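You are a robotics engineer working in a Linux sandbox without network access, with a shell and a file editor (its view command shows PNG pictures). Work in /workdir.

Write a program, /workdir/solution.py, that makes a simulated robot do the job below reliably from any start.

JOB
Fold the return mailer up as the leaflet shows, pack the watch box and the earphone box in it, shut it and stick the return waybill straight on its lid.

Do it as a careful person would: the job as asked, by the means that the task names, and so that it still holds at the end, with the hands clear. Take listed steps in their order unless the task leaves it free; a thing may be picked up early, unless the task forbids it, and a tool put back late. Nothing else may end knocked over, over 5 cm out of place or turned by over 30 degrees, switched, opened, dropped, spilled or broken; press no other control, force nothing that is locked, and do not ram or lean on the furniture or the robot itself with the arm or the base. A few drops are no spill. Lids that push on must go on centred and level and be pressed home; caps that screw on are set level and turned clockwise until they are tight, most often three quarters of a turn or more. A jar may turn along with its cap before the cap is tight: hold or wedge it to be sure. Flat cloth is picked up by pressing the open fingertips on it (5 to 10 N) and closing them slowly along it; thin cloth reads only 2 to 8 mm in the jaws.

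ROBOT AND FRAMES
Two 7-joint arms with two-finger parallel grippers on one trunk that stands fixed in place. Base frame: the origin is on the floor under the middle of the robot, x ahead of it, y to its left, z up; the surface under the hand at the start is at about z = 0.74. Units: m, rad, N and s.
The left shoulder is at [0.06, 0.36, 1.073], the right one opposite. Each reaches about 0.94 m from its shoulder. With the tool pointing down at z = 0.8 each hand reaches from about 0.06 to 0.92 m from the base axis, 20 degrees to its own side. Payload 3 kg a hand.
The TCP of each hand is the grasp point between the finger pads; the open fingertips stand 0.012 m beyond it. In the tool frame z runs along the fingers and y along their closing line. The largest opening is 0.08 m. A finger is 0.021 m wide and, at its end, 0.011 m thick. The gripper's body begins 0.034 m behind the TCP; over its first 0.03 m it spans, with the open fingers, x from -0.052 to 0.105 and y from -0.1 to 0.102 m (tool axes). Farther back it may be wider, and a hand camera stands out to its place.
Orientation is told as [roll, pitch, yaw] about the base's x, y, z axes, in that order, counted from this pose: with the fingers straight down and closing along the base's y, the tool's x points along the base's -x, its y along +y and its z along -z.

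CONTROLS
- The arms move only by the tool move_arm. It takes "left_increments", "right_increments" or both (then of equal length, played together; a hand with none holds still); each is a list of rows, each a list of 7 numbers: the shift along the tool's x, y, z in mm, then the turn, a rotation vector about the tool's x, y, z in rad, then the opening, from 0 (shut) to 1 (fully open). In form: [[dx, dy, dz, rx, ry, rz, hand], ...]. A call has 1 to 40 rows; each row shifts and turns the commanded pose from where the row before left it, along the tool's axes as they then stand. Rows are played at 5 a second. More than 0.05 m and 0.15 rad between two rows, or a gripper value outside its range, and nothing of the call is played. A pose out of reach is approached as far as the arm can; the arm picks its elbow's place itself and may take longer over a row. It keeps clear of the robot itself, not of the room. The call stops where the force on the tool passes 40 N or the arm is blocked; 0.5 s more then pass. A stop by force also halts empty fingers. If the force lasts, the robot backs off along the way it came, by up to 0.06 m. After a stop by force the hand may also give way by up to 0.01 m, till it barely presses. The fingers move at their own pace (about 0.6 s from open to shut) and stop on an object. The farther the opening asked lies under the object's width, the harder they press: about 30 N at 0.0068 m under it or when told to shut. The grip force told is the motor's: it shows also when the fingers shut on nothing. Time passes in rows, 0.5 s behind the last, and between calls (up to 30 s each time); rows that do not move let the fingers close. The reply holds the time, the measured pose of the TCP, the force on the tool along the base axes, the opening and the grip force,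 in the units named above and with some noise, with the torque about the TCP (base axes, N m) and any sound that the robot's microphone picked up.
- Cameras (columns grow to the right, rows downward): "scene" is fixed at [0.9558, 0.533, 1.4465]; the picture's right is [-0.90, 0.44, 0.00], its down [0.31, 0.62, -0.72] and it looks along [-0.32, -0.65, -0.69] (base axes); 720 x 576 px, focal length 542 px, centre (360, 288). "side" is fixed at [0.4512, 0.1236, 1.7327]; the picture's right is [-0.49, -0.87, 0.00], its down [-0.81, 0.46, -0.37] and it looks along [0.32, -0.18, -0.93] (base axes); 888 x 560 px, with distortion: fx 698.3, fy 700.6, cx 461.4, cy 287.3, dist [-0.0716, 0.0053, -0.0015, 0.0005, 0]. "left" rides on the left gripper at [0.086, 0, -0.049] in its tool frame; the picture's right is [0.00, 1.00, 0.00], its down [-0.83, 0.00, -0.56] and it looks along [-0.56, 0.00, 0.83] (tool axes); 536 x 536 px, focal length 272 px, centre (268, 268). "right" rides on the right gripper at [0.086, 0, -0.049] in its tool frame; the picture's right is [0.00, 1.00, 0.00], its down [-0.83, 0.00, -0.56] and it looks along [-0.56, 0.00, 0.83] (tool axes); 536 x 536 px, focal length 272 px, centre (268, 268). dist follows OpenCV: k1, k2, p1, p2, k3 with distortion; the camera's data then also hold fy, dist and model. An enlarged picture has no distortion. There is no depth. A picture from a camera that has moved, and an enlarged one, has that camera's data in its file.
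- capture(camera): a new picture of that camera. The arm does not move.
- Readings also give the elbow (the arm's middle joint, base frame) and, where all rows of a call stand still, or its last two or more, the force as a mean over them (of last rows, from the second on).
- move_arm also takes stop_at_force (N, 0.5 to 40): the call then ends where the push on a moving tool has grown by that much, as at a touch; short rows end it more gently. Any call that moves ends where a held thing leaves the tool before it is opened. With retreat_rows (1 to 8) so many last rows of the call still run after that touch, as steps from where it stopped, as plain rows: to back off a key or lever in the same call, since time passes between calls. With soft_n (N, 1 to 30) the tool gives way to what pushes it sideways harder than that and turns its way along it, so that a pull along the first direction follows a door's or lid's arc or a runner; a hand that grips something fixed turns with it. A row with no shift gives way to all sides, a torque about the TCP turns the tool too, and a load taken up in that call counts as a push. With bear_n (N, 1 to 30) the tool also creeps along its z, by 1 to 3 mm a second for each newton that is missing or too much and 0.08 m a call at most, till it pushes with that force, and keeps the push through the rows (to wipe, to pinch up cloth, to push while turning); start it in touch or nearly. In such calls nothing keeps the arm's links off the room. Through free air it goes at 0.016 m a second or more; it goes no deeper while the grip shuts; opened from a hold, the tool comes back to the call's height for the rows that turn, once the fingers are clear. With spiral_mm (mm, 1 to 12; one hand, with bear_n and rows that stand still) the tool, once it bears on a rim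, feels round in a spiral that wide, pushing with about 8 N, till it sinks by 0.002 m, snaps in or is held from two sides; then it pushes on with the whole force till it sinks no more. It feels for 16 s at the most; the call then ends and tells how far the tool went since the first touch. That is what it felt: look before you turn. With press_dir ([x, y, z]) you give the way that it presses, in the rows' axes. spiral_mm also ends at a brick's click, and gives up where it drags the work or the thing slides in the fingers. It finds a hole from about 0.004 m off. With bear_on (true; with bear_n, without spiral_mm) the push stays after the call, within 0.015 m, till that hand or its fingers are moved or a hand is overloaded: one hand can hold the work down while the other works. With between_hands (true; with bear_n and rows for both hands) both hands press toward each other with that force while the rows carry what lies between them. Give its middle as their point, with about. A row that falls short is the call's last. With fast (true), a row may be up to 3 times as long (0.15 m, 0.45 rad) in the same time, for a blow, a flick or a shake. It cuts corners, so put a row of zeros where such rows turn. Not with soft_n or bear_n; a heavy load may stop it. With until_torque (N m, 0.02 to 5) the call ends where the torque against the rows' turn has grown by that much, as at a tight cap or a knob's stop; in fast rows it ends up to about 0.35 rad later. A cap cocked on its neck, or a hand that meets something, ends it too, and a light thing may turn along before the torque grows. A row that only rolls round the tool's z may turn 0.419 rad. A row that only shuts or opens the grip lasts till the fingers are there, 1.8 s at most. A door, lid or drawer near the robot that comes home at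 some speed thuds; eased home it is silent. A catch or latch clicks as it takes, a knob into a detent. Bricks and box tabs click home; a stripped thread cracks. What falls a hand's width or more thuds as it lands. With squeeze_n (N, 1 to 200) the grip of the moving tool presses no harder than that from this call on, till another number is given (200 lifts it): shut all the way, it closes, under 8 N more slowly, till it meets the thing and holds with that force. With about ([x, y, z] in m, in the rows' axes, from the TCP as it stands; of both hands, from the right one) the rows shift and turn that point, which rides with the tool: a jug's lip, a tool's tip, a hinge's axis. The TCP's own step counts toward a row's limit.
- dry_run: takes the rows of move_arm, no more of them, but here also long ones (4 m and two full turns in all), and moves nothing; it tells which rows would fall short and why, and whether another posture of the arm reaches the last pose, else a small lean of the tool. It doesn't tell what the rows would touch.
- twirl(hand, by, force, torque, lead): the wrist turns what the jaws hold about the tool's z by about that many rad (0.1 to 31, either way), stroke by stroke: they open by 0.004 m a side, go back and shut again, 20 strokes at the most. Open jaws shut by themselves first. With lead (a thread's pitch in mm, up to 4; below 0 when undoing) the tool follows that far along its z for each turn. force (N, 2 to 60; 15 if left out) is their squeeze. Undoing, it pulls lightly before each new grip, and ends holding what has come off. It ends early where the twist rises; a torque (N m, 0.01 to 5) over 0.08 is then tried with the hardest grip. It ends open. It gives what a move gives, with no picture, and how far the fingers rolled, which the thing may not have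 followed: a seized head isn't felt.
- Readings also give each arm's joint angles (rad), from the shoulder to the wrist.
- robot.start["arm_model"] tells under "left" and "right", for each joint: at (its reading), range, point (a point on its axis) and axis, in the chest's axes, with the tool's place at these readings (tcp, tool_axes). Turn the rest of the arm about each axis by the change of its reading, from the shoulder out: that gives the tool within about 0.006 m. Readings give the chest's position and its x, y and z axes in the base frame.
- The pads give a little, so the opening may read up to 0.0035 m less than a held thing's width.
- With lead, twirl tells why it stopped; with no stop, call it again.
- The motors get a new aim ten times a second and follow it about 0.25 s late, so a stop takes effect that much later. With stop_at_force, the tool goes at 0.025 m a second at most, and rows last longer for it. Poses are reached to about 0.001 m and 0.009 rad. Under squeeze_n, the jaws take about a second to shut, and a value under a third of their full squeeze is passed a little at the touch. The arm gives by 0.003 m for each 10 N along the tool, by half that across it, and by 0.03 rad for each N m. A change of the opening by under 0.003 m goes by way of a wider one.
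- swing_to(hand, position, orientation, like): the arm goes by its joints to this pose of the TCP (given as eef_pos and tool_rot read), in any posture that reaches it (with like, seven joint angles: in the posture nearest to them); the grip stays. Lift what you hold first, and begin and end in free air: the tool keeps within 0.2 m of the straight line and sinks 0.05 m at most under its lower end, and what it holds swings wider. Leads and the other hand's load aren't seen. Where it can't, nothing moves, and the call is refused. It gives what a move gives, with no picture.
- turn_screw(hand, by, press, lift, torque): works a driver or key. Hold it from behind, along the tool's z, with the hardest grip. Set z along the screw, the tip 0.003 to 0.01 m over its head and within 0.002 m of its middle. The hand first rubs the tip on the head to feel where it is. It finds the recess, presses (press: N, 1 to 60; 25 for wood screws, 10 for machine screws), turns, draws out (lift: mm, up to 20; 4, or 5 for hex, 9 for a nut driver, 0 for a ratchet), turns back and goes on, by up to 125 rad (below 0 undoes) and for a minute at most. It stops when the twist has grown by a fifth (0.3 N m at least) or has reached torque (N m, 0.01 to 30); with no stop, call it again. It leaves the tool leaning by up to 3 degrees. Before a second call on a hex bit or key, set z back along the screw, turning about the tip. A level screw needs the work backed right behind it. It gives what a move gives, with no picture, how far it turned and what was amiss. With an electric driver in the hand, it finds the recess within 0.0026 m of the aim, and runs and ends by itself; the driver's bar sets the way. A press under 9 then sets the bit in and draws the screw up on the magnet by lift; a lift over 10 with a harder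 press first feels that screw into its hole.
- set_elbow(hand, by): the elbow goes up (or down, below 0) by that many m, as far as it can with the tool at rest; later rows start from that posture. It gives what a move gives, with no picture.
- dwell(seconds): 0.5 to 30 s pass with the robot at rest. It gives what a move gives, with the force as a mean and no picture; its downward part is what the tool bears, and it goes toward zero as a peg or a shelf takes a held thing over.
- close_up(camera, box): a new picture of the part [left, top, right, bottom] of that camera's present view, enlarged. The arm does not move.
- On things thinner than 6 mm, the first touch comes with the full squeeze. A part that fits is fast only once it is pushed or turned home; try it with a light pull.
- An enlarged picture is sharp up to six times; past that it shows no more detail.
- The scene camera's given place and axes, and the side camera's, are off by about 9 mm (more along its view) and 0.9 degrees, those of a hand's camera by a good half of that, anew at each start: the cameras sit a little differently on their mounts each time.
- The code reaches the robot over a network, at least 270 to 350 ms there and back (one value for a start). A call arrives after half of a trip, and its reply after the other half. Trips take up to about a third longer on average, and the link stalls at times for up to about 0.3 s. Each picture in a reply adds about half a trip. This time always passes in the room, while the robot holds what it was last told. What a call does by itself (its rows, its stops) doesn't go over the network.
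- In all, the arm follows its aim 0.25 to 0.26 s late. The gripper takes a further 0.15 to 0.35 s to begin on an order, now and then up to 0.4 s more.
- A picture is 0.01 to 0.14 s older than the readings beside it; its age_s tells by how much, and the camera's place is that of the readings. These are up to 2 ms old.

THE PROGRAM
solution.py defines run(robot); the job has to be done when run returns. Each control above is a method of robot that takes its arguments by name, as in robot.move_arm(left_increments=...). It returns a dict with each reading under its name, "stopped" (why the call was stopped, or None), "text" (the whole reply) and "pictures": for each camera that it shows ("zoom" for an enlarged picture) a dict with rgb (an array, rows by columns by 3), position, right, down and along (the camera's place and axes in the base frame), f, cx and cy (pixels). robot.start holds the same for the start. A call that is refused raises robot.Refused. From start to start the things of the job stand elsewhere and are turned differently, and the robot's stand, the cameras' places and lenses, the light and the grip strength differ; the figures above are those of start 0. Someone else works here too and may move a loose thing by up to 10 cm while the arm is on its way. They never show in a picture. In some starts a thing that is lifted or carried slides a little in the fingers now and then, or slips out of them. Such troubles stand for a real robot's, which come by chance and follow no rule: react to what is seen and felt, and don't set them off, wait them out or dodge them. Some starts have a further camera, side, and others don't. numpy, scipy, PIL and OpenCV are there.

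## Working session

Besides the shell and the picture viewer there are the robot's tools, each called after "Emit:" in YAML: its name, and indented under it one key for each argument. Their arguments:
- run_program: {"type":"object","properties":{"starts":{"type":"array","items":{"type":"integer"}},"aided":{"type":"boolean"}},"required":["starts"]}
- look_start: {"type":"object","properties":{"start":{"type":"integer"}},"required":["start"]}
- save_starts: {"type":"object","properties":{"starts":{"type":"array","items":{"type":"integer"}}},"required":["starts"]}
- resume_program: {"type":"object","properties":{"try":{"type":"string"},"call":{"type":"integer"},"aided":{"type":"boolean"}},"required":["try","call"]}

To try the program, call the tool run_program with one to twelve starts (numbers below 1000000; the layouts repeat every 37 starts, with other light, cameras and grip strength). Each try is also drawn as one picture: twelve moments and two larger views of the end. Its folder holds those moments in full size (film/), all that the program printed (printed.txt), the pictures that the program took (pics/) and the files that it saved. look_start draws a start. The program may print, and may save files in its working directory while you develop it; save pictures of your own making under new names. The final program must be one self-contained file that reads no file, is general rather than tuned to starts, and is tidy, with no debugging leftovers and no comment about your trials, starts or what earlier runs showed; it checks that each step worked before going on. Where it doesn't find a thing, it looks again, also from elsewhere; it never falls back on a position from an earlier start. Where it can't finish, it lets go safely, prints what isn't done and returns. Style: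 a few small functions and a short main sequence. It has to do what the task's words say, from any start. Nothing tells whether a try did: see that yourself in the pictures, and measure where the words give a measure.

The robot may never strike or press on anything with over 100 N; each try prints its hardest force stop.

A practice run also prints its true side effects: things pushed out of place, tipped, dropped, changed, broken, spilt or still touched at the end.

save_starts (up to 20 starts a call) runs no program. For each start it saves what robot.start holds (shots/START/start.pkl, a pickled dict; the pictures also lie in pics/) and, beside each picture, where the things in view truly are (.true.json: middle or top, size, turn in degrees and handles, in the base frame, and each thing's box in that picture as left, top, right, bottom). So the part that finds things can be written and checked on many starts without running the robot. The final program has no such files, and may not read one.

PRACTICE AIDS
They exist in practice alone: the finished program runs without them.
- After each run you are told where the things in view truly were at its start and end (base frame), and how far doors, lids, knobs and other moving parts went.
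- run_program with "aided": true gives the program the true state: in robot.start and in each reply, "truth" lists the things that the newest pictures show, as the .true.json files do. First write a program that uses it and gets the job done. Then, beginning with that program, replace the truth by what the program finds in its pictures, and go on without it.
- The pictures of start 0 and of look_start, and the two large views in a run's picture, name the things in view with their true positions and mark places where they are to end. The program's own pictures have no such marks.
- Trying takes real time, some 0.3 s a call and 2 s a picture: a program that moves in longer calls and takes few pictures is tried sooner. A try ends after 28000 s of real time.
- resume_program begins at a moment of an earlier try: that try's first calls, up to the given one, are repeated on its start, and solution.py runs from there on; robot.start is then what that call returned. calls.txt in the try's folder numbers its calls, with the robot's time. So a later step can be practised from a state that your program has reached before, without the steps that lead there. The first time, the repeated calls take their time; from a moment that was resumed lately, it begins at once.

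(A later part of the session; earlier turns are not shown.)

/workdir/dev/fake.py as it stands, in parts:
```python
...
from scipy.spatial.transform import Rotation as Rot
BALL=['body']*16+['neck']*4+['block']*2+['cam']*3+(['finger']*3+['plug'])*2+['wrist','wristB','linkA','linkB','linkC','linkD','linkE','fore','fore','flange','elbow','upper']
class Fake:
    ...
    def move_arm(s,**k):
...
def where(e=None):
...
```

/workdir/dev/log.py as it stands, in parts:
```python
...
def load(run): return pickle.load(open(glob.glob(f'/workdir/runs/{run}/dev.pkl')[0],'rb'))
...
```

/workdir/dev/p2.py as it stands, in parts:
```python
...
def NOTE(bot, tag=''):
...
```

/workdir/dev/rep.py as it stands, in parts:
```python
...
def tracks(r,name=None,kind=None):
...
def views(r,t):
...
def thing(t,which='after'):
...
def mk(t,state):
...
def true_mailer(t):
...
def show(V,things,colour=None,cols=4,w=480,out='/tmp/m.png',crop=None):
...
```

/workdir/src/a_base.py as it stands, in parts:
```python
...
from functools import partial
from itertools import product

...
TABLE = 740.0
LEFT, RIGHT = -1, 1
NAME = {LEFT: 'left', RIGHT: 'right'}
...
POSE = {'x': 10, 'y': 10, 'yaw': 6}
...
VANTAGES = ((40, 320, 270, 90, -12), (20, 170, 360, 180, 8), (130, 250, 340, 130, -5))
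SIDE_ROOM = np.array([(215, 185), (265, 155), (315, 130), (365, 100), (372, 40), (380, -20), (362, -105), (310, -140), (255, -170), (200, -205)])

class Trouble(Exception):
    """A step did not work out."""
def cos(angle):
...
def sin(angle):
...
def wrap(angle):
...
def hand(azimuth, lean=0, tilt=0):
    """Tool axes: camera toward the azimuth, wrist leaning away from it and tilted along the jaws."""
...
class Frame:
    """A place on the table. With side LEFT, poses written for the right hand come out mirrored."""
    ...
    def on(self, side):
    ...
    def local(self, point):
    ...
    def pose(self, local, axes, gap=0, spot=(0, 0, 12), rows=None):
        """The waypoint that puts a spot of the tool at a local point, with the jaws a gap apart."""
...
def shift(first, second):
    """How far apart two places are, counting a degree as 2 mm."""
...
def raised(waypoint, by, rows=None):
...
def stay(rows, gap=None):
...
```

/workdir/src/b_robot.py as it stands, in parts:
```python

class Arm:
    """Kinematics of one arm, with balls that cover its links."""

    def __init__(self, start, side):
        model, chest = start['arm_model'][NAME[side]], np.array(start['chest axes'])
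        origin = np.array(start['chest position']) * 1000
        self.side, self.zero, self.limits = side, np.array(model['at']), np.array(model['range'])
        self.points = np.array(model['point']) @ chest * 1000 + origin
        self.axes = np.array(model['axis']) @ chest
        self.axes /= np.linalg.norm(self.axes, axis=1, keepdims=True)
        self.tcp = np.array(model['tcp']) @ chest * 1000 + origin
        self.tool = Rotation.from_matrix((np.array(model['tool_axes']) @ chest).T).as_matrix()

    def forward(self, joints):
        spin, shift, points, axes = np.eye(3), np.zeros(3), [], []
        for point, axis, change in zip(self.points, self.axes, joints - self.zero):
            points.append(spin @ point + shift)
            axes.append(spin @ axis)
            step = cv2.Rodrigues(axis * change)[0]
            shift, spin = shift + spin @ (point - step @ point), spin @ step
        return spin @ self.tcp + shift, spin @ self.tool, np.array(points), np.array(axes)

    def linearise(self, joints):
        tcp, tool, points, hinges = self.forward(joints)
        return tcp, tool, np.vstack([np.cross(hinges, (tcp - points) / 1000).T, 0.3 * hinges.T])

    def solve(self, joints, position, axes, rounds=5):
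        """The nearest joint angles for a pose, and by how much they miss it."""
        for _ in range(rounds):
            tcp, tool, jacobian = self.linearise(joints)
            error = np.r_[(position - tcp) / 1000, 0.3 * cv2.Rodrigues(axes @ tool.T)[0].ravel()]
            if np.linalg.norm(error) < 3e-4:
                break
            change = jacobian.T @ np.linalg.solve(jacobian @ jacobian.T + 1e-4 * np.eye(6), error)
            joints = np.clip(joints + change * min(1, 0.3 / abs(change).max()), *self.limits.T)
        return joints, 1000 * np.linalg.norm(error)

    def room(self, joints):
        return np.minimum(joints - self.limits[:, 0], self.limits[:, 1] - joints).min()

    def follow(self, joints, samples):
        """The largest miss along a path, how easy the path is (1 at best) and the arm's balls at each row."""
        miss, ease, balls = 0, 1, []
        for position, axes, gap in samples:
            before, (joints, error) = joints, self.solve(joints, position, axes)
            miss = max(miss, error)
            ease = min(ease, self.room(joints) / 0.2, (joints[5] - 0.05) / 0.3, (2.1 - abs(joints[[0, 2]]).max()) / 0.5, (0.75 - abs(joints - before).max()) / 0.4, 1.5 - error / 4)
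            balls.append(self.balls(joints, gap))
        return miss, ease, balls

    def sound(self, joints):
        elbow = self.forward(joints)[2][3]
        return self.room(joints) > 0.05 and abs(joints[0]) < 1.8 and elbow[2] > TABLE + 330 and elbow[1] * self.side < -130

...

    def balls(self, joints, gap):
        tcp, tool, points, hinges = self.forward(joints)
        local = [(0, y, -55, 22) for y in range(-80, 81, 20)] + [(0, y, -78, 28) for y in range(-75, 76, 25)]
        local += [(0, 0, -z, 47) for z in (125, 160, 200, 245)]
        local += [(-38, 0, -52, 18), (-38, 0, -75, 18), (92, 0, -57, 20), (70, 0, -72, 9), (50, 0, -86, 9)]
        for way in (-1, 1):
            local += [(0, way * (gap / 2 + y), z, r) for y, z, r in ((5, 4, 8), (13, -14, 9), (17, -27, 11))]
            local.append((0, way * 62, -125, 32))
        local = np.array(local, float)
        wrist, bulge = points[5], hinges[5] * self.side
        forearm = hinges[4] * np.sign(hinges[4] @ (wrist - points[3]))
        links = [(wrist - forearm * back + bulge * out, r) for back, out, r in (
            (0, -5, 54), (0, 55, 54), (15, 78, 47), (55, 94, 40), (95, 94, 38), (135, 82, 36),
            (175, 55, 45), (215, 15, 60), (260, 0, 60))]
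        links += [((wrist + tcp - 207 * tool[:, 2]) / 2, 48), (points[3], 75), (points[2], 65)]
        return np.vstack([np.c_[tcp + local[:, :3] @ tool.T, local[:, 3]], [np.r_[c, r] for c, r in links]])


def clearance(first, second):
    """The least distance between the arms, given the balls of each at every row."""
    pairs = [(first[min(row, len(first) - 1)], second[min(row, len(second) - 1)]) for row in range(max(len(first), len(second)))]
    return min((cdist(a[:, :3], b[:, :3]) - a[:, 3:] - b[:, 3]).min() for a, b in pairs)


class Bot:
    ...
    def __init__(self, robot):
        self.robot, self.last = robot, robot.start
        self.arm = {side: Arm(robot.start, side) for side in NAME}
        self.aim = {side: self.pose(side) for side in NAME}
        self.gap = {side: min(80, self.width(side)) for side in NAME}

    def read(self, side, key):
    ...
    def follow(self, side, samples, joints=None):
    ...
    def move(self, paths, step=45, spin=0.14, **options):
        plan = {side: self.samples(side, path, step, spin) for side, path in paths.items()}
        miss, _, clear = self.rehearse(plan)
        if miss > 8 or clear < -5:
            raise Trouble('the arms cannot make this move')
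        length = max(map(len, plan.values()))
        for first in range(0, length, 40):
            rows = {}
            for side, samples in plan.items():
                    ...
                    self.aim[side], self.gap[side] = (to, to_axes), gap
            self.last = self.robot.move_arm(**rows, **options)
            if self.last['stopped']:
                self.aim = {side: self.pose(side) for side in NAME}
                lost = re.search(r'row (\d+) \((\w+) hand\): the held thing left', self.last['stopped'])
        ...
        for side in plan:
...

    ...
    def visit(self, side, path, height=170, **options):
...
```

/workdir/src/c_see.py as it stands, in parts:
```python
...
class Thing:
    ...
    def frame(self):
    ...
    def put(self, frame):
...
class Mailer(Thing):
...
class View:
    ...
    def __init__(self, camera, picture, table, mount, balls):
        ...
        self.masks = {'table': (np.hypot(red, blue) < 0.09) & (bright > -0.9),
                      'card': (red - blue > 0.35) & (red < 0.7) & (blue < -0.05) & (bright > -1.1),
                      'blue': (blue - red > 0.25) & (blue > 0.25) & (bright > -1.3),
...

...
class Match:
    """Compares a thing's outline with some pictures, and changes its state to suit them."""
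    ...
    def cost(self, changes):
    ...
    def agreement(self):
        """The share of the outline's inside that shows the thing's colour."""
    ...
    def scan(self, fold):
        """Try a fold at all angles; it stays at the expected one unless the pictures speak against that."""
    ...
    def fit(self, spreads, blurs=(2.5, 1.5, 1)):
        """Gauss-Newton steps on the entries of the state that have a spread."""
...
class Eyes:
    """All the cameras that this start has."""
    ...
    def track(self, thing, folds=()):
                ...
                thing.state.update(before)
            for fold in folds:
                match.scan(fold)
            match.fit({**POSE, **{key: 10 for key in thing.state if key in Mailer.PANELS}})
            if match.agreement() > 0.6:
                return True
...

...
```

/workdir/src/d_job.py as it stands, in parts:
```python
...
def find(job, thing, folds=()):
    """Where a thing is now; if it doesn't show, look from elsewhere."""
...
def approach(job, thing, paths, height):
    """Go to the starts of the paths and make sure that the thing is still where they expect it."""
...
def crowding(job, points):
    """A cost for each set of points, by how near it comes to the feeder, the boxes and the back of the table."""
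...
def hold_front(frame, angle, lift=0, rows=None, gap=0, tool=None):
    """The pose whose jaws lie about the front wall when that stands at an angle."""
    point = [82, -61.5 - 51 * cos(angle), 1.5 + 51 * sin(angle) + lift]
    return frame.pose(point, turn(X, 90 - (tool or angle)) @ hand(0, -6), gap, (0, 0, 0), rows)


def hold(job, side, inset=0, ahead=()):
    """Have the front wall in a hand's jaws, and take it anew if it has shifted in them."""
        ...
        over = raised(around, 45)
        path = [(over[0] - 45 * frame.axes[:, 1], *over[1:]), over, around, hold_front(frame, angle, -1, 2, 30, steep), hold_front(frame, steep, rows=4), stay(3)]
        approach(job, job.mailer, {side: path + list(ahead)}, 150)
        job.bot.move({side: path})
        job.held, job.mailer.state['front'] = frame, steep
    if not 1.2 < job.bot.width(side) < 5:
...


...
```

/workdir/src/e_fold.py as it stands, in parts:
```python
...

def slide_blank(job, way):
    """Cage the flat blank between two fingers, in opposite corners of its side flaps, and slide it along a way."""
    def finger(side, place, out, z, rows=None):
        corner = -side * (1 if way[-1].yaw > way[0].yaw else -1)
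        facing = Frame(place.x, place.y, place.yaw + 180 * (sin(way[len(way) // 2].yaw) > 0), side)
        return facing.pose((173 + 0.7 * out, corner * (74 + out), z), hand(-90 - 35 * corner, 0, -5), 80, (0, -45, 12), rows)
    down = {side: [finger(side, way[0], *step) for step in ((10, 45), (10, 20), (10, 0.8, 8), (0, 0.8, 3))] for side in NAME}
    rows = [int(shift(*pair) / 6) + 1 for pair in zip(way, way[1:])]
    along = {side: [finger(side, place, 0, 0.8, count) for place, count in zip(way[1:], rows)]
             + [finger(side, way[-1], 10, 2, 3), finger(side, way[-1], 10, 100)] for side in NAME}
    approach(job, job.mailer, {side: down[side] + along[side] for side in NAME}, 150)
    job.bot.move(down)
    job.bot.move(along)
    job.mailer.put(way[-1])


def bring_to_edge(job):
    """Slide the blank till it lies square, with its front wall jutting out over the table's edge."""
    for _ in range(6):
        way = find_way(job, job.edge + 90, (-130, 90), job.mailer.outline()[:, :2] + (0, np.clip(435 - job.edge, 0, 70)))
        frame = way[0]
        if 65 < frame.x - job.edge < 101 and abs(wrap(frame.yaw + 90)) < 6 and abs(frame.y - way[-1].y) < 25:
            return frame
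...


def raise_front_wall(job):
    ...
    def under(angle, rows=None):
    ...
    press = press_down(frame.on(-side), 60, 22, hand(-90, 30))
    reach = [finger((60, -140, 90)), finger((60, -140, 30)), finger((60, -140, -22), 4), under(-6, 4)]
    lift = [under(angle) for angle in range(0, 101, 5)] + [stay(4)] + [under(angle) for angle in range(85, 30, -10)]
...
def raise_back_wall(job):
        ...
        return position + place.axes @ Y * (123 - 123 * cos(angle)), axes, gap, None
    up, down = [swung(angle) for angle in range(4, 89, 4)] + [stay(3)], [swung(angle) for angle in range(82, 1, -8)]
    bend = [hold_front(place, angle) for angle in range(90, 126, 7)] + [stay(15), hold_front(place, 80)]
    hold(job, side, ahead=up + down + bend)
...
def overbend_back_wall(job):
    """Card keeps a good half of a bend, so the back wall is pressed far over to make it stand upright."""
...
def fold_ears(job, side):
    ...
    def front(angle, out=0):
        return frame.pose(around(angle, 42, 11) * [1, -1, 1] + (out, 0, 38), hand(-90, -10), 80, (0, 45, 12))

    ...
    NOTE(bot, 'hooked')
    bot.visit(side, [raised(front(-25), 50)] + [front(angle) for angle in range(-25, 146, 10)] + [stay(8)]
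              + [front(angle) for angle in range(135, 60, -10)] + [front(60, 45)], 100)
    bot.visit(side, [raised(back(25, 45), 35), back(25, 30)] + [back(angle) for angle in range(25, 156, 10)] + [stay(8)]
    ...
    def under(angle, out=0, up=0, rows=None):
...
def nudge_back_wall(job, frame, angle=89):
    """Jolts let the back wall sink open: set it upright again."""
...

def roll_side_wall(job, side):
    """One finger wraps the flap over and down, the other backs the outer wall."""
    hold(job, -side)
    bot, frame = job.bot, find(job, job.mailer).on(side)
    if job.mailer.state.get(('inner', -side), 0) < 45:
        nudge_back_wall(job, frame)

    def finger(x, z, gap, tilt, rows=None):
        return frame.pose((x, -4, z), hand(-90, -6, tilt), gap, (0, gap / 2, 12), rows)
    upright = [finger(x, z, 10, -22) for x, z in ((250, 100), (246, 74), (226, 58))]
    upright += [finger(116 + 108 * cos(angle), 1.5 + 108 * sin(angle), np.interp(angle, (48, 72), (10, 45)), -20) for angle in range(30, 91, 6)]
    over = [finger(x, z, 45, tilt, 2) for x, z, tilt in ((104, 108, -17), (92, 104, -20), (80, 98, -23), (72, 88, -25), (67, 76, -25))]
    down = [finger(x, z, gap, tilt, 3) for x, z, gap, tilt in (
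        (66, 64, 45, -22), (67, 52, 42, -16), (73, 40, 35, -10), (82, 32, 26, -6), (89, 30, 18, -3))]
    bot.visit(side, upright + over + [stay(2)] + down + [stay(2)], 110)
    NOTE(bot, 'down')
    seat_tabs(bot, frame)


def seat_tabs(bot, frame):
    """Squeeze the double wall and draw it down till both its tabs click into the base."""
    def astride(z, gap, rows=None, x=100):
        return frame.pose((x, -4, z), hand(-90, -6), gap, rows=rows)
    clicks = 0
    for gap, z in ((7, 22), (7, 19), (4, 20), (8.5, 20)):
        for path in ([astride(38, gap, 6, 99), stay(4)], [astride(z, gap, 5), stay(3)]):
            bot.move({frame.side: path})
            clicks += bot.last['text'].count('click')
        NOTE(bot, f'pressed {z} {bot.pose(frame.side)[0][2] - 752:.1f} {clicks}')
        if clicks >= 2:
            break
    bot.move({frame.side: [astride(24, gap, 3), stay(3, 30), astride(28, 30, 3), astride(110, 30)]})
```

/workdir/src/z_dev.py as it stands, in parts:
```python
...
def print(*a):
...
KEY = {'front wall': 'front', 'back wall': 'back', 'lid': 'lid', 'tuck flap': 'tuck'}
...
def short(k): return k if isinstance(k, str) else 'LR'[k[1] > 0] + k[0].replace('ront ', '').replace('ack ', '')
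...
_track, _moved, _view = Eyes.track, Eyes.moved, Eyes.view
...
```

```bash
cd /workdir && grep -n "" runs/056_start17/printed.txt | cut -c1-220 | sed -n 1,60p | grep -v CHEAT; grep -h "on finger\|raised" runs/04[0-9]*/printed.txt runs/05[0-5]*/printed.txt runs/03[5-9]*/printed.txt | cut -c1-200 | tail
```

```text
1:== 0s #0 finding the things
2:  15s see mailer  err [2.7 3.  0.9]  cpu 1.9
3:== 15s #10 raising the front wall [495.6 -48.8 -84.7] 334.0
4:  182s see mailer  err [-0.9 -0.4  0.6] front=40/42 cpu 2.2
5:== 182s #65 creasing the back wall [429.1 -34.4 -92.4] 334.0
6:  240s pinned | front=79 | M [495. -30.   1.] -90.0 0 | F 2.0 21.0 w 2.7 0.0
7:  262s see mailer  err [-0.6  1.7  0.2] back=31/32 cpu 2.3
8:== 262s #95 raising the back wall [495.4 -28.3 -89.8] 334.0
9:  290s see mailer  err [ 0.5  0.7 -0. ]  cpu 2.3
10:  326s flat | Lbear=-14 Lwing=-20 lid=-6 back=143 Rbear=-14 front=68 | M [520. -30.   0.] -92.0 0 | F 19.0 24.0 w 79.9 0.0
11:  344s see mailer  err [ 1.1  0.1 -0.5]  cpu 2.3
12:== 344s #124 folding the left ears [519.1 -31.9 -91.5] 334.0
13:  399s hooked | back=82 Rbear=-6 front=80 | M [518. -31.   2.] -91.0 1 | F 1.0 0.0 w 71.5 2.7
14:  444s see mailer  err [0.2 0.1 0.3] Lbear=79/75 Lfear=20/71 cpu 2.2
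16:== 444s #161 raising the left wall [519.2 -31.9 -91.7] 334.0
17:  470s on finger | Lbear=75 Linner=12 Ltop=13 Louter=18 Rbear=-6 Lfear=70 front=86 | M [521. -32.   2.] -92.0 1 | F 2.0 3.0 w 0.0 2.8
18:  484s see mailer  err [ 0.4 -0.5  0.3] Ltop=0/34 Louter=24/5 cpu 2.1
21:  509s on finger | Lbear=75 Ltop=39 Louter=11 Rbear=-4 Lfear=72 front=88 | M [519. -32.   2.] -91.0 1 | F 0.0 1.0 w 0.1 2.7
22:  523s see mailer  err [ 0.7  0.6 -0.6] Louter=5/6 cpu 2.4
23:  549s on finger | Lbear=75 Ltop=38 Louter=11 Rbear=-4 Lfear=73 front=88 | M [519. -31.   2.] -92.0 1 | F 1.0 1.0 w 0.0 2.7
24:  563s see mailer  err [0.3 0.8 0.2] Louter=7/6 cpu 2.1
25:  589s on finger | Lbear=75 Ltop=38 Louter=10 Rbear=-4 Lfear=74 front=88 | M [519. -30.   2.] -91.0 1 | F 1.0 1.0 w 0.0 2.7
26:  602s see mailer  err [ 0.1  0.  -0.6] Louter=7/6 cpu 2.2
27:Not done: raising the left wall, locking the left wall, folding the right ears, raising the right wall, locking the right wall, packing the earphone box, packing the watch box, folding the tuck flap, folding the right
28:  618s end | Lbear=75 Lwing=-8 Ltop=36 Rbear=-5 Lfear=74 | M [518. -31.   0.] -91.0 0 | F 1.0 1.0 w 79.6 80.1
218s on finger | front=88 Lbackear=67 Lfrontear=84 Linner=14 Louter=14 Lwalltop=15 Rbackear=-6 | M [510. -11.   1.] -91.0 0  | FL [-0.8  3.1 -0.2] FR [-0.8 -1.5 -0.4] w 0.0 2.5 
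221s on finger | front=88 Lbackear=71 Lfrontear=72 Linner=13 Louter=14 Lwalltop=14 Rbackear=-6 | M [511. -11.   1.] -91.0 0  | FL [-0.2  2.   0. ] FR [ 0.6 -2.9  0.5] w 0.2 2.8 
345s on finger | front=88 Lbackear=90 Lfrontear=90 Linner=98 Louter=90 Lwalltop=81 Rbackear=80 Rfrontear=84 Rinner=7 Router=42 Rwalltop=8 | M [509.  80.   1.] -90.0 0  | FL [-0.1  0.8  1.7] FR [ 0.7 -
    bot.go({RIGHT: [back, w, raised(w, 100)]}, 200); zoom()
```

```bash
cd /workdir && cat > dev/ev.py <<'E'
# replay the mailer's tracks with the present vision code
import sys; sys.path.insert(0,'/workdir/dev')
from rep import *
def one(a):
    r,i=a; t=tracks(r,'mailer','track')[i]; E=S.Eyes.__new__(S.Eyes); E.views=views(r,t); m=mk(t,t['before']); T=true_mailer(t)
    fresh={S.KEY[n] for n,u in t['truth'].items() if n in S.KEY and t['t']-u['t']<8}
    ok=S._track(E,m,t['folds']); e=[m.state[k]-T.state[k] for k in POSE]; e[2]=wrap(e[2])
    bad=' '.join(f'{S.short(k)}={m.state.get(k,0):.0f}/{T.state[k]:.0f}'+'*'*(k in t['folds']) for k in fresh if abs(m.state.get(k,0)-T.state[k])>12)
    return r,t['n'],ok,np.round(e,1),bad,S.Match(E.views,m).agreement()
if __name__=='__main__':
    from multiprocessing import Pool
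    jobs=[(r,i) for r in sys.argv[1:] for i,t in enumerate(tracks(r,'mailer','track')) if t['before'].get('front') or t['folds']]
    out=Pool(2).map(one,jobs)
    for o in out:
        if o[4] or not o[2] or abs(o[3]).max()>2.5: print(*o[:5],round(o[5],2))
    print(len(out),'rms',np.sqrt((np.array([o[3] for o in out])**2).mean(0)),'min agreement',min(o[5] for o in out))
E
sed -i "s/& (blue < -0.05) & (bright > -1.1),/\& (blue < -0.05) \& (bright > -0.8),/" src/c_see.py && ./mk && export OMP_NUM_THREADS=1 && time python3 dev/ev.py 056_start21 056_start17 056_start9 056_start7
```

```text
056_start21 175 True [ 1.2 -0.1  0.4] Lbear=89/72* 0.96
056_start21 213 True [ 2.6 -1.  -0.4] Linner=98/71* 0.95
056_start21 235 True [ 2.7 -0.5 -0.8] Ltop=83/36 0.97
056_start21 253 True [ 3.7  1.3 -0.1]  0.99
056_start21 269 True [ 3.6 -0.7 -0.2]  0.97
056_start21 285 True [ 3.   0.7 -0.5]  0.96
056_start17 161 True [0.2 0.1 0.3] Lfear=19/71* 0.97
056_start17 171 True [ 0.5 -0.5  0.3] Ltop=0/34 Louter=24/5* 0.96
056_start9 126 True [1.  0.7 0.1] Lbear=0/44 0.97
056_start9 158 True [ 1.   0.5 -0.6] Lfear=0/73 0.96
056_start7 126 True [-0.1 -1.5  0.2] Lwing=0/-12 Lbear=0/22 Lfear=0/73 0.96
056_start7 160 True [ 0.5 -0.3 -0.5] Lbear=35/49 0.97
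46 rms [1.33 0.71 0.42] min agreement 0.9278924
real	1m2.755s
user	1m55.669s
sys	0m1.637s
```

```bash
cd /workdir && cat > dev/sh.py <<'E'
import sys; sys.path.insert(0,'/workdir/dev')
from rep import *
r,n=sys.argv[1],int(sys.argv[2]); name=sys.argv[3] if len(sys.argv)>3 else 'mailer'
t=[t for t in tracks(r,name) if t['n']==n][0]; V=views(r,t); m=mk(t,t['after'])
show(V,[m]+([true_mailer(t)] if name=='mailer' else []),m.colour,cols=2,w=520,crop=(260,0))
E
python3 dev/sh.py 056_start17 161
```

```text
(no output)
```

View /tmp/m.png

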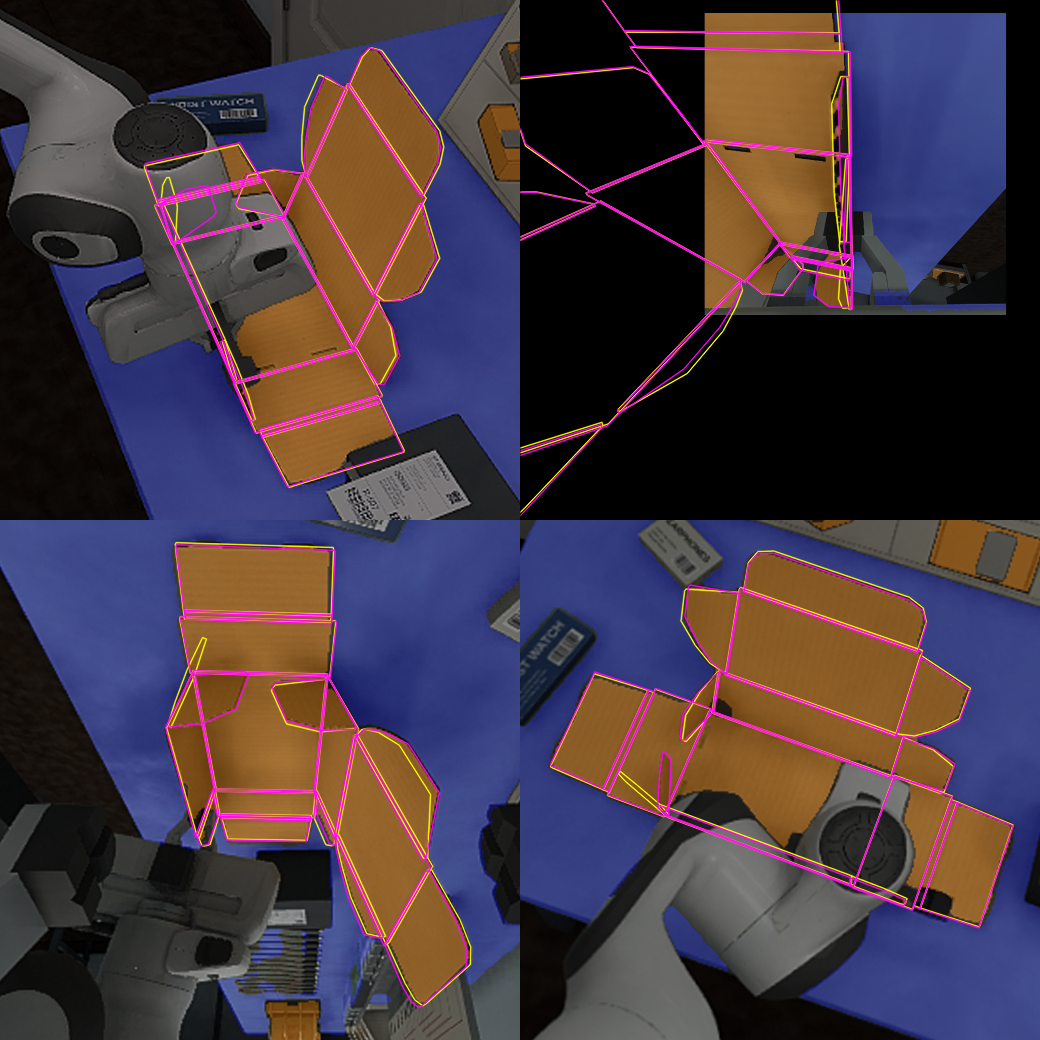

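```bash
cd /workdir && cat > /tmp/c.py <<'E'
import sys; sys.path.insert(0,'/workdir/dev')
from rep import *
for r,n,k in (('056_start17',161,('front ear',-1)),('056_start21',175,('front ear',-1)),('056_start21',175,('back ear',-1)),('056_start9',93,('front ear',-1)),('056_start9',93,('back ear',-1)),('056_start17',171,('outer',-1)),('056_start17',171,('top',-1)),('056_start21',213,('outer',-1)),('056_start21',213,('inner',-1))):
    t=[t for t in tracks(r,'mailer') if t['n']==n][0]; V=views(r,t); m=mk(t,t['after']); T=true_mailer(t); m.state.update({k:v for k,v in T.state.items() if k not in POSE})
    print(r,n,k,T.state.get(k))
    for v in V:
        M=S.Match([v],m)
        if M.views: c=np.array([M.cost({k:a}) for a in range(0,130,10)]); print('   ',v.camera,round(np.linalg.norm(v.local(m.frame.origin))),round(c.min()),(c-c.min()).round().astype(int))
E
python3 /tmp/c.py
```

```text
056_start17 161 ('front ear', -1) 70.9
    scene 1352 160 [0 0 0 0 0 0 0 0 0 0 0 0 0]
    left 516 129 [18  7  1  0  0  0  0  0  0  0  0  0  0]
    side 1387 129 [0 0 0 0 0 0 0 0 0 0 0 0 0]
056_start21 175 ('front ear', -1) 74.2
    scene 1020 169 [0 0 0 0 0 0 0 0 0 0 0 0 0]
    left 520 137 [11  4  0  0  0  0  0  0  0  0  0  0  0]
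    side 1038 174 [2 1 0 0 0 0 0 0 0 0 0 0 0]
056_start21 175 ('back ear', -1) 72.2
    scene 1020 169 [18  7  1  0  0  0  0  0  0  0  0  0  0]
    left 520 137 [8 1 0 0 0 0 0 0 0 0 0 0 0]
    side 1038 174 [11  9  6  4  2  1  0  0  0  0  0  1  1]
056_start9 93 ('front ear', -1) 0.0
    scene 1063 123 [0 0 0 0 0 0 0 0 1 1 1 1 2]
    right 513 145 [0 1 2 4 4 5 4 4 3 3 2 1 1]
    left 519 172 [ 0  8 20 31 33 34 34 34 34 34 34 34 34]
    side 1064 169 [ 0  1  4  7  9 10 11 12 13 14 14 14 14]
056_start9 93 ('back ear', -1) -5.8
    scene 1063 123 [0 0 0 0 0 0 0 0 0 0 0 0 0]
    right 513 145 [0 0 1 0 0 0 0 0 0 0 0 0 0]
    left 519 170 [0 4 5 5 5 5 5 5 5 5 5 5 5]
    side 1064 169 [0 1 3 4 4 5 5 5 5 5 5 5 5]
056_start17 171 ('outer', -1) 5.3
    scene 1351 144 [0 0 0 0 0 0 0 0 1 1 0 0 0]
    left 517 147 [  0   2  64 107 148 160 160 160 160 158 156 155 155]
    side 1387 136 [  0   2  12  33  62  94 126 157 176 188 194 195 195]
056_start17 171 ('top', -1) 34.4
    scene 1351 144 [0 0 0 0 0 0 0 0 0 0 0 0 0]
    left 517 133 [117  83  41   0   7  31  32  33  35  35  35  34  33]
    side 1387 136 [ 2  2  1  0  2  8 22 39 59 79 97 97 97]
056_start21 213 ('outer', -1) 50.7
    scene 1020 170 [65 34 12  5  2  0  0  0  0  0  0  0  0]
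    left 519 123 [49 22  8  4  1  0  0  0  0  0  0  0  0]
    side 1038 174 [10  8  9  7  3  0  5 20 41 63 69 69 69]
056_start21 213 ('inner', -1) 71.0
    scene 1020 171 [1 1 0 0 0 0 0 0 0 0 0 0 0]
    left 519 124 [0 0 0 0 0 0 0 0 0 0 0 0 0]
    side 1038 174 [38 16  1  0  0  0  0  0  0  0  0  0  0]
```

```bash
cd /workdir && python3 - <<'E'
p='src/b_robot.py'; s=open(p).read()
a=s.index("class Arm:"); b=s.index("    def solve(self")
s=s[:a]+'''class Arm:
    """Kinematics of one arm, with balls (x, y, z, radius) that cover its links and the room they need."""
    HAND = np.array([(0, y, -55, 22) for y in range(-80, 81, 20)] + [(0, y, -78, 28) for y in range(-75, 76, 25)]
                    + [(0, 0, -z, r) for z, r in ((125, 47), (160, 50), (200, 56), (245, 58))] + [(0, -62, -125, 32), (0, 62, -125, 32)]
                    + [(-38, 0, -52, 18), (-38, 0, -75, 18), (92, 0, -57, 22), (70, 0, -72, 9), (50, 0, -86, 9)], float)
    FINGERS = np.array([(0, way * y, z, r) for way in (-1, 1) for y, z, r in ((5, 4, 8), (13, -14, 9), (17, -27, 11))], float)
    FOREARM = np.array([(0, -5, 65), (0, 55, 65), (15, 78, 55), (55, 94, 48), (95, 94, 46), (135, 82, 44), (175, 55, 53), (215, 15, 68), (260, 0, 68)])

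    def __init__(self, start, side):
        model, chest = start['arm_model'][NAME[side]], np.array(start['chest axes'])
        origin = np.array(start['chest position']) * 1000
        self.side, self.zero, self.limits = side, np.array(model['at']), np.array(model['range'])
        self.points = np.array(model['point']) @ chest * 1000 + origin
        self.axes = np.array(model['axis']) @ chest
        self.axes /= np.linalg.norm(self.axes, axis=1, keepdims=True)
        self.tcp = np.array(model['tcp']) @ chest * 1000 + origin
        self.tool = Rotation.from_matrix((np.array(model['tool_axes']) @ chest).T).as_matrix()
        self.twists = np.zeros((7, 4, 4))
        self.twists[:, :3] = np.concatenate([np.cross(np.eye(3), self.axes[:, None]), np.cross(self.points, self.axes)[..., None]], axis=2)

    def forward(self, joints):
        """The TCP, the tool's axes, and a point on each joint's axis with that axis."""
        change = (joints - self.zero)[:, None, None]
        moves = np.array(list(accumulate(np.eye(4) + np.sin(change) * self.twists + (1 - np.cos(change)) * self.twists @ self.twists, np.matmul)))
        spins, shifts = moves[:, :3, :3], moves[:, :3, 3]
        return spins[6] @ self.tcp + shifts[6], spins[6] @ self.tool, (spins @ self.points[..., None])[..., 0] + shifts, (spins @ self.axes[..., None])[..., 0]

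    def linearise(self, joints):
        tcp, tool, points, hinges = self.forward(joints)
        (a, b, c), (x, y, z) = hinges.T, (tcp - points).T / 1000
        return tcp, tool, np.array([b * z - c * y, c * x - a * z, a * y - b * x, 0.3 * a, 0.3 * b, 0.3 * c])

'''+s[b:]
a=s.index("    def follow(self, joints, samples):"); b=s.index("    def sound(self")
s=s[:a]+'''    def follow(self, joints, samples):
        """The largest miss along a path, how easy the path is (1 at best) and the arm's balls at each row."""
        miss, ease, balls = 0, 1, []
        for position, axes, gap in samples:
            before, (joints, error) = joints, self.solve(joints, position, axes)
            balls.append(self.balls(joints, gap))
            elbow, miss = balls[-1][-1], max(miss, error)
            ease = min(ease, self.room(joints) / 0.2, (joints[5] + 0.05) / 0.35, (2.1 - abs(joints[[0, 2]]).max()) / 0.5, 1.5 - error / 4,
                       (0.75 - abs(joints - before).max()) / 0.4, (-self.side * elbow[1] - 130) / 90, (elbow[2] - TABLE - 330) / 100)
        return miss, ease, balls

'''+s[b:]
a=s.index("    def balls(self"); b=s.index("def clearance")
s=s[:a]+'''    def balls(self, joints, gap):
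        tcp, tool, points, hinges = self.forward(joints)
        local = np.vstack([self.HAND, self.FINGERS + np.sign(self.FINGERS) * (0, gap / 2, 0, 0)])
        wrist, forearm = points[5], hinges[4] * np.sign(hinges[4] @ (points[5] - points[3]))
        centres = np.vstack([tcp + local[:, :3] @ tool.T, wrist + self.FOREARM[:, :2] @ (-forearm, hinges[5] * self.side),
                             (wrist + tcp - 207 * tool[:, 2]) / 2, points[2], points[3]])
        return np.column_stack([centres, np.concatenate([local[:, 3], self.FOREARM[:, 2], (58, 75, 85)])])


'''+s[b:]
s=s.replace("self.robot, self.last = robot, robot.start\n","self.robot, self.last, self.clicks = robot, robot.start, 0\n")
s=s.replace("""            self.last = self.robot.move_arm(**rows, **options)
""","""            self.last = self.robot.move_arm(**rows, **options)
            self.clicks += self.last['text'].count('click')
""")
open(p,'w').write(s)
p='src/a_base.py'; s=open(p).read()
s=s.replace("from itertools import product","from itertools import accumulate, product"); open(p,'w').write(s)
p='dev/fake.py'; s=open(p).read()
s=s.replace("BALL=['body']*16+['neck']*4+['block']*2+['cam']*3+(['finger']*3+['plug'])*2+['wrist','wristB','linkA','linkB','linkC','linkD','linkE','fore','fore','flange','elbow','upper']","BALL=['body']*16+['neck']*4+['plug']*2+['block']*2+['cam']*3+['finger']*6+['wrist','wristB','linkA','linkB','linkC','linkD','linkE','fore','fore','flange','upper','elbow']")
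open(p,'w').write(s)
E
cp solution.py /tmp/oldsol.py; ./mk; cat > /tmp/c.py <<'E'
import sys,time,pickle,numpy as np; sys.path[:0]=['/workdir','/tmp']
import solution as S, oldsol as O
st=pickle.load(open('/workdir/shots/17/start.pkl','rb')); q=np.array([.3,.2,-.4,2,.5,.8,-1])
for M in (O,S):
    A=M.Arm(st,1); t,R,P,H=A.forward(q); print(t,R[0],P[5],H[4],A.linearise(q)[2][:,2]*100); t0=time.time()
    for i in range(50): A.follow(q,[(t+k*10*S.X,R,40) for k in range(20)])
    print(time.time()-t0)
E
python3 /tmp/c.py; cat dev/scan.py
```

```text
[ 686.8 -379.8 1029.7] [-0.8 -0.6  0.2] [ 559.3 -395.6 1214.3] [ 0.8 -0.1 -0.6] [ 1.7 62.3 -4.1  5.7  1.8 29.4]
2.458123207092285
[ 686.8 -379.8 1029.7] [-0.8 -0.6  0.2] [ 559.3 -395.6 1214.3] [ 0.8 -0.1 -0.6] [ 1.7 62.3 -4.1  5.7  1.8 29.4]
1.1651012897491455
from dry import *
def one(a):
    what,x,y=a; R=Fake(17,0); job=S.Job(R); job.edge=min(x-160,435); put(job.mailer,(x,y,-90)); job.mailer.state.update(front=68,back=32)
    put(job.waybill,(560,-900,-90)); put(job.boxes[0],(x+150,y+260,-120)); put(job.boxes[1],(x,y+260,0))
    S.find_way=lambda job,*a:[job.mailer.frame]*2
    try:
        S.park(job); R.worst=(9,999)
        if what[:2]=='ob': S.PUSHER=lambda f:LEFT if what[2]=='L' else RIGHT; S.overbend_back_wall(job)
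        elif what[:2]=='sd':
            side=LEFT if what[2]=='L' else RIGHT
            if side==RIGHT: job.mailer.state['inner',LEFT]=98
            S.fold_ears(job,side); S.raise_side_wall(job,side); S.roll_side_wall(job,side)
        elif what=='pack': [S.pack(job,b) for b in job.boxes]
        elif what=='wings': S.fold_tuck(job); S.fold_wing(job,RIGHT); S.fold_wing(job,LEFT)
        elif what=='shut': S.shut_lid(job)
        elif what[:5]=='front': S.LEAD=lambda f:LEFT if what[5]=='L' else RIGHT; job.edge=x-90; S.bring_to_edge=lambda job:job.mailer.frame; S.raise_front_wall(job)
        elif what[:4]=='back': S.LEAD=lambda f:LEFT if what[4]=='L' else RIGHT; job.mailer.state['front']=46; S.raise_back_wall(job)
        S.park(job)
    except Trouble as e: return ('X'+where(e).split(':')[0][:7]).rjust(9)
    return f'{R.worst[0]:5.2f}/{R.worst[1]:3.0f}'
if __name__=='__main__':
    from multiprocessing import Pool
    ys=eval(sys.argv[1]); print(' '*10,' '.join(f'{y:9d}' for y in ys))
    for spec in sys.argv[2:]:
        what,xs=spec.split(':')
        for x in eval(xs+','): print(f'{what:6s}{x}',' '.join(Pool(2).map(one,[(what,x,y) for y in ys],1)),flush=True)
```

```bash
cd /workdir && python3 - <<'E'
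def sub(p,*pairs):
    s=open(p).read()
    for a,b in zip(pairs[::2],pairs[1::2]):
        assert s.count(a)==1,(p,a,s.count(a)); s=s.replace(a,b)
    open(p,'w').write(s)
open('dev/sub.py','w').write('''def sub(p,*pairs):
    p='/workdir/src/'+p; s=open(p).read()
    for a,b in zip(pairs[::2],pairs[1::2]):
        assert s.count(a)==1,(p,a,s.count(a)); s=s.replace(a,b)
    open(p,'w').write(s)
def cut(p,start,end,new):
    p='/workdir/src/'+p; s=open(p).read(); a=s.index(start); b=s.index(end,a) if end else len(s)
    open(p,'w').write(s[:a]+new+s[b:])
''')
E
python3 - <<'E'
import sys; sys.path.insert(0,'/workdir/dev')
from sub import *
cut('e_fold.py','def slide_blank','def bring_to_edge','''def slide_blank(job, way):
    """Cage the flat blank between two fingers, in opposite corners of its side flaps, and slide it along a way."""
    def finger(side, diagonal, place, out, z, rows=None):
        facing = Frame(place.x, place.y, place.yaw + 180 * (sin(way[len(way) // 2].yaw) > 0), side)
        return facing.pose((173 + 0.7 * out, -side * diagonal * (74 + out), z), hand(-90 + 35 * side * diagonal, 0, -5), 80, (0, -45, 12), rows)

    def cost(diagonal):
        poses = [finger(side, diagonal, place, 5, 0) for side in NAME for place in way]
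        return crowding(job, np.array([position + HAND_OUTLINE @ axes.T for position, axes, _, _ in poses])).max() - diagonal * np.clip(way[-1].yaw - way[0].yaw, -20, 20)
    at, rows = partial(finger, diagonal=min((1, -1), key=cost)), [int(shift(*pair) / 6) + 1 for pair in zip(way, way[1:])]
    down = {side: [at(side, place=way[0], out=out, z=z, rows=rows) for out, z, rows in ((10, 45, None), (10, 20, None), (10, 0.8, 8), (0, 0.8, 3))] for side in NAME}
    along = {side: [at(side, place=place, out=0, z=0.8, rows=count) for place, count in zip(way[1:], rows)]
             + [at(side, place=way[-1], out=10, z=z, rows=3) for z in (2, 100)] for side in NAME}
    approach(job, job.mailer, {side: down[side] + along[side] for side in NAME}, 150)
    job.bot.move(down)
    job.bot.move(along)
    job.mailer.put(way[-1])


''')
sub('e_fold.py','''    def finger(side, diagonal, place, out, z, rows=None):''','''    def finger(diagonal, side, place, out, z, rows=None):''',
 'poses = [finger(side, diagonal, place, 5, 0)','poses = [finger(diagonal, side, place, 5, 0)',
 'partial(finger, diagonal=min((1, -1), key=cost))','partial(finger, min((1, -1), key=cost))',
 '[at(side, place=way[0], out=out, z=z, rows=rows) for out, z, rows in ((10, 45, None), (10, 20, None), (10, 0.8, 8), (0, 0.8, 3))]','[at(side, way[0], *step) for step in ((10, 45), (10, 20), (10, 0.8, 8), (0, 0.8, 3))]',
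 'at(side, place=place, out=0, z=0.8, rows=count)','at(side, place, 0, 0.8, count)',
 'at(side, place=way[-1], out=10, z=z, rows=3)','at(side, way[-1], 10, z, 3)',
 "if 65 < frame.x - job.edge < 101 and","if max(job.edge + 65, 368) < frame.x < job.edge + 101 and",
 "reach = [finger((60, -140, 90)), finger((60, -140, 30)), finger((60, -140, -22), 4), under(-6, 4)]","reach = [finger((60, -140, 90)), finger((60, -137, 30)), finger((60, -134, 0), 3), under(-6, 5)]",
 "[front(angle) for angle in range(-25, 146, 10)] + [stay(8)]\n              + [front(angle) for angle in range(135, 60, -10)]","[front(angle) for angle in range(-22, 159, 10)] + [stay(8)]\n              + [front(angle) for angle in range(145, 60, -10)]",
 "raised(front(-25), 50)","raised(front(-22), 50)",
 "bend = [hold_front(place, angle) for angle in range(90, 126, 7)]","bend = [hold_front(place, 82, 12), hold_front(place, 82, 0, 5, 4.5), stay(3, 0)] + [hold_front(place, angle) for angle in range(90, 126, 7)]",
 "for angle in range(82, 1, -8)]","for angle in range(82, 9, -8)]")
cut('e_fold.py','def roll_side_wall',None,'''def roll_side_wall(job, side):
    """One finger wraps the flap over and down, the other backs the outer wall."""
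    hold(job, -side)
    bot, frame, state = job.bot, find(job, job.mailer).on(side), job.mailer.state
    if state.get(('inner', -side), 0) < 45:
        nudge_back_wall(job, frame)

    def finger(x, z, gap, tilt, rows=None):
        return frame.pose((x, -4, z), hand(-90, -6, tilt), gap, (0, gap / 2, 12), rows)
    upright = [finger(x, z, 10, -22) for x, z in ((250, 100), (246, 74), (226, 58))]
    upright += [finger(116 + 108 * cos(angle), 1.5 + 108 * sin(angle), np.interp(angle, (48, 72), (10, 45)), -20) for angle in range(30, 91, 6)]
    over = [finger(x, z, 45, tilt, 2) for x, z, tilt in ((104, 108, -17), (92, 104, -20), (80, 98, -23), (72, 88, -25), (67, 76, -25))]
    curled = [finger(*step, 4) for step in ((150, 120, 80, -42), (112, 92, 80, -42), (92, 97, 72, -42), (76, 92, 60, -38), (67, 76, 45, -25))]
    down = [finger(x, z, gap, tilt, 3) for x, z, gap, tilt in (
        (66, 64, 45, -22), (67, 52, 42, -16), (73, 40, 35, -10), (82, 32, 26, -6), (89, 30, 18, -3))]
    bot.clicks = 0
    bot.visit(side, (curled if state.get(('inner', side), 0) > 35 else upright + over) + [stay(2)] + down + [stay(2)], 110)
    state.update({('top', side): 36, ('inner', side): 71})
    NOTE(bot, 'down')
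    seat_tabs(bot, frame)


def seat_tabs(bot, frame):
    """With the fingers astride the double wall, press on it with the palm till both its tabs click into the base."""
    def astride(z, gap, rows=None, x=100, y=-4):
        return frame.pose((x, y, z), hand(-90), gap, rows=rows)
    bot.move({frame.side: [astride(36, 8.5, 6, 99), stay(3), astride(19, 8.5, 6), stay(2)]})
    for x, y, gap in ((100, -4, 8.5), (101.5, -4, 8.5), (98.5, -4, 8.5), (100, -8, 5), (100, 0, 8.5), (100, -4, 11.5)):
        height = frame.local(bot.pose(frame.side)[0])[2] - 12
        NOTE(bot, f'pressed {height:.1f} {bot.clicks}')
        if bot.clicks < 2:
            bot.move({frame.side: [astride(height - 8, gap, 4, x, y), stay(3)]})
        else:
            break
    bot.move({frame.side: [astride(26, 8.5, 3), stay(3, 30), astride(30, 30, 3), astride(110, 30)]})
    if bot.clicks < 2:
        raise Trouble('the tabs have not clicked')
''')
sub('a_base.py','SIDE_ROOM =','HAND_OUTLINE = np.array([(x, y, 0) for x in (-25, 25) for y in (-100, -45, 45, 100)] + [(105, -25, 0), (105, 25, 0)])\nSIDE_ROOM =')
sub('d_job.py',"hold_front(frame, steep, rows=4), stay(3)]","hold_front(frame, steep, rows=4), stay(3),\n                hold_front(frame, 89, 1, 4), hold_front(frame, 89)]","job.held, job.mailer.state['front'] = frame, steep","job.held, job.mailer.state['front'] = frame, 89")
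sub('c_see.py',"""            for fold in folds:
                match.scan(fold)
            match.fit({**POSE, **{key: 10 for key in thing.state if key in Mailer.PANELS}})
""","""            spreads = {**POSE, **{key: 10 for key in thing.state if key in Mailer.PANELS}}
            if folds:
                match.fit({key: spread for key, spread in spreads.items() if key not in folds}, (1.5,))
            for fold in folds:
                match.scan(fold)
            match.fit({**spreads, **dict.fromkeys(folds, 10)})
""")
sub('../dev/scan.py',"if what[:2]=='ob': S.PUSHER=lambda f:LEFT if what[2]=='L' else RIGHT; S.overbend_back_wall(job)","if what[:2]=='ob': S.overbend_back_wall(job)","S.LEAD=lambda f:LEFT if what[5]=='L' else RIGHT; ","","S.LEAD=lambda f:LEFT if what[4]=='L' else RIGHT; ","")
E
cd /workdir; sed -n '/def track/,/def moved/p' src/c_see.py; ./mk; export OMP_NUM_THREADS=1; time python3 dev/scan.py "[-120,-80,-40,0,40,80]" sdL:490,525,555 sdR:500,545 back:450,525
```

```text
    def track(self, thing, folds=()):
        """Find a thing in the newest pictures, with the angles of its folds; tells whether it is there."""
        before, match = dict(thing.state), Match(self.views, thing)
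        thing.state.update(folds)
        for reach, turns, step in (((132, 132), range(-40, 41, 10), 12), ((330, 600), range(-90, 90, 15), 15)):
            match.settle(reach, turns, step)
            if match.cost(before) < match.cost({}):
                thing.state.update(before)
            spreads = {**POSE, **{key: 10 for key in thing.state if key in Mailer.PANELS}}
            if folds:
                match.fit({key: spread for key, spread in spreads.items() if key not in folds}, (1.5,))
            for fold in folds:
                match.scan(fold)
            match.fit({**spreads, **dict.fromkeys(folds, 10)})
            if match.agreement() > 0.6:
                return True
            thing.state.update(before)
        return False

    def moved(self, thing):
                -120       -80       -40         0        40        80
sdL   490  Xfold_ea  Xfold_ea  Xfold_ea  0.21/ 37  0.26/ 25  0.23/ 23
sdL   525  Xfold_ea  Xfold_ea  0.25/ 42  0.29/ 37  0.24/ 38  0.29/ 27
sdL   555  Xroll_si  0.27/ 42  0.32/ 42  0.37/ 42  0.31/ 42  0.27/ 42
sdR   500  0.21/ 24  0.24/ 26  0.27/ 26  0.23/ 38  0.19/ 42  Xfold_ea
sdR   545  0.35/ 42  0.38/ 42  0.28/ 42  0.33/ 42  0.30/ 42  0.28/ 42
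back  450  0.28/ 38  0.24/ 43  0.20/ 49  0.13/ 56  0.18/ 56  0.25/ 50
back  525  0.44/ 47  0.35/ 53  0.30/ 59  0.24/ 65  0.30/ 65  0.35/ 60
real	1m46.428s
user	3m17.820s
sys	0m0.866s
```

```bash
cd /workdir; python3 - <<'E'
import sys; sys.path.insert(0,'/workdir/dev')
from sub import *
sub('d_job.py',"@ hand(0, -6), gap","@ hand(0, -12), gap")
sub('e_fold.py',"+ (out, 0, 38), hand(-90, -10), 80, (0, 45, 12))","+ (out, 0, 38), hand(-90, -10, -10), 80, (0, 45, 12))")
sub('../dev/scan.py',"except Trouble as e: return ('X'+where(e).split(':')[0][:7]).rjust(9)","except Trouble as e: return 'X'+where(e).split('>')[0].split(':')[1].rjust(4)+f'/{LASTR[0][2]:3.0f}'")
E
./mk; export OMP_NUM_THREADS=1; time python3 dev/scan.py "[-120,-80,-40,0,40,80]" sdL:490,525,555 sdR:500,545 wings:505; grep -n "bot.visit(side, \[raised" solution.py | cut -c1-80
```

```text
                -120       -80       -40         0        40        80
sdL   490  0.13/ 52  0.18/ 19  0.21/ 26  0.20/ 31 X 965/175  0.22/ 34
sdL   525 X 963/239  0.05/ 28  0.18/ 38 X 965/178  0.35/ 45  0.32/ 34
sdL   555 X 963/240  0.09/ 31  0.19/ 42 X 965/179  0.40/ 45  0.31/ 52
sdR   500  0.16/ 33  0.25/ 35  0.28/ 33  0.22/ 31  0.15/ 32  0.21/ 18
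sdR   545  0.29/ 33  0.30/ 23  0.40/ 52  0.35/ 52  0.27/ 37  0.22/ 28
wings 505  0.26/ 79  0.32/ 79  0.31/ 41  0.21/ 30  0.13/  2 X1073/-12
935:    bot.visit(side, [raised(hook(-35, 45, 14), 50), hook(-35, 20, 14), hook(
938:    bot.visit(side, [raised(front(-22), 50)] + [front(angle) for angle in ra
940:    bot.visit(side, [raised(back(25, 45), 35), back(25, 30)] + [back(angle) 
real	1m52.934s
user	3m26.379s
sys	0m0.803s
```

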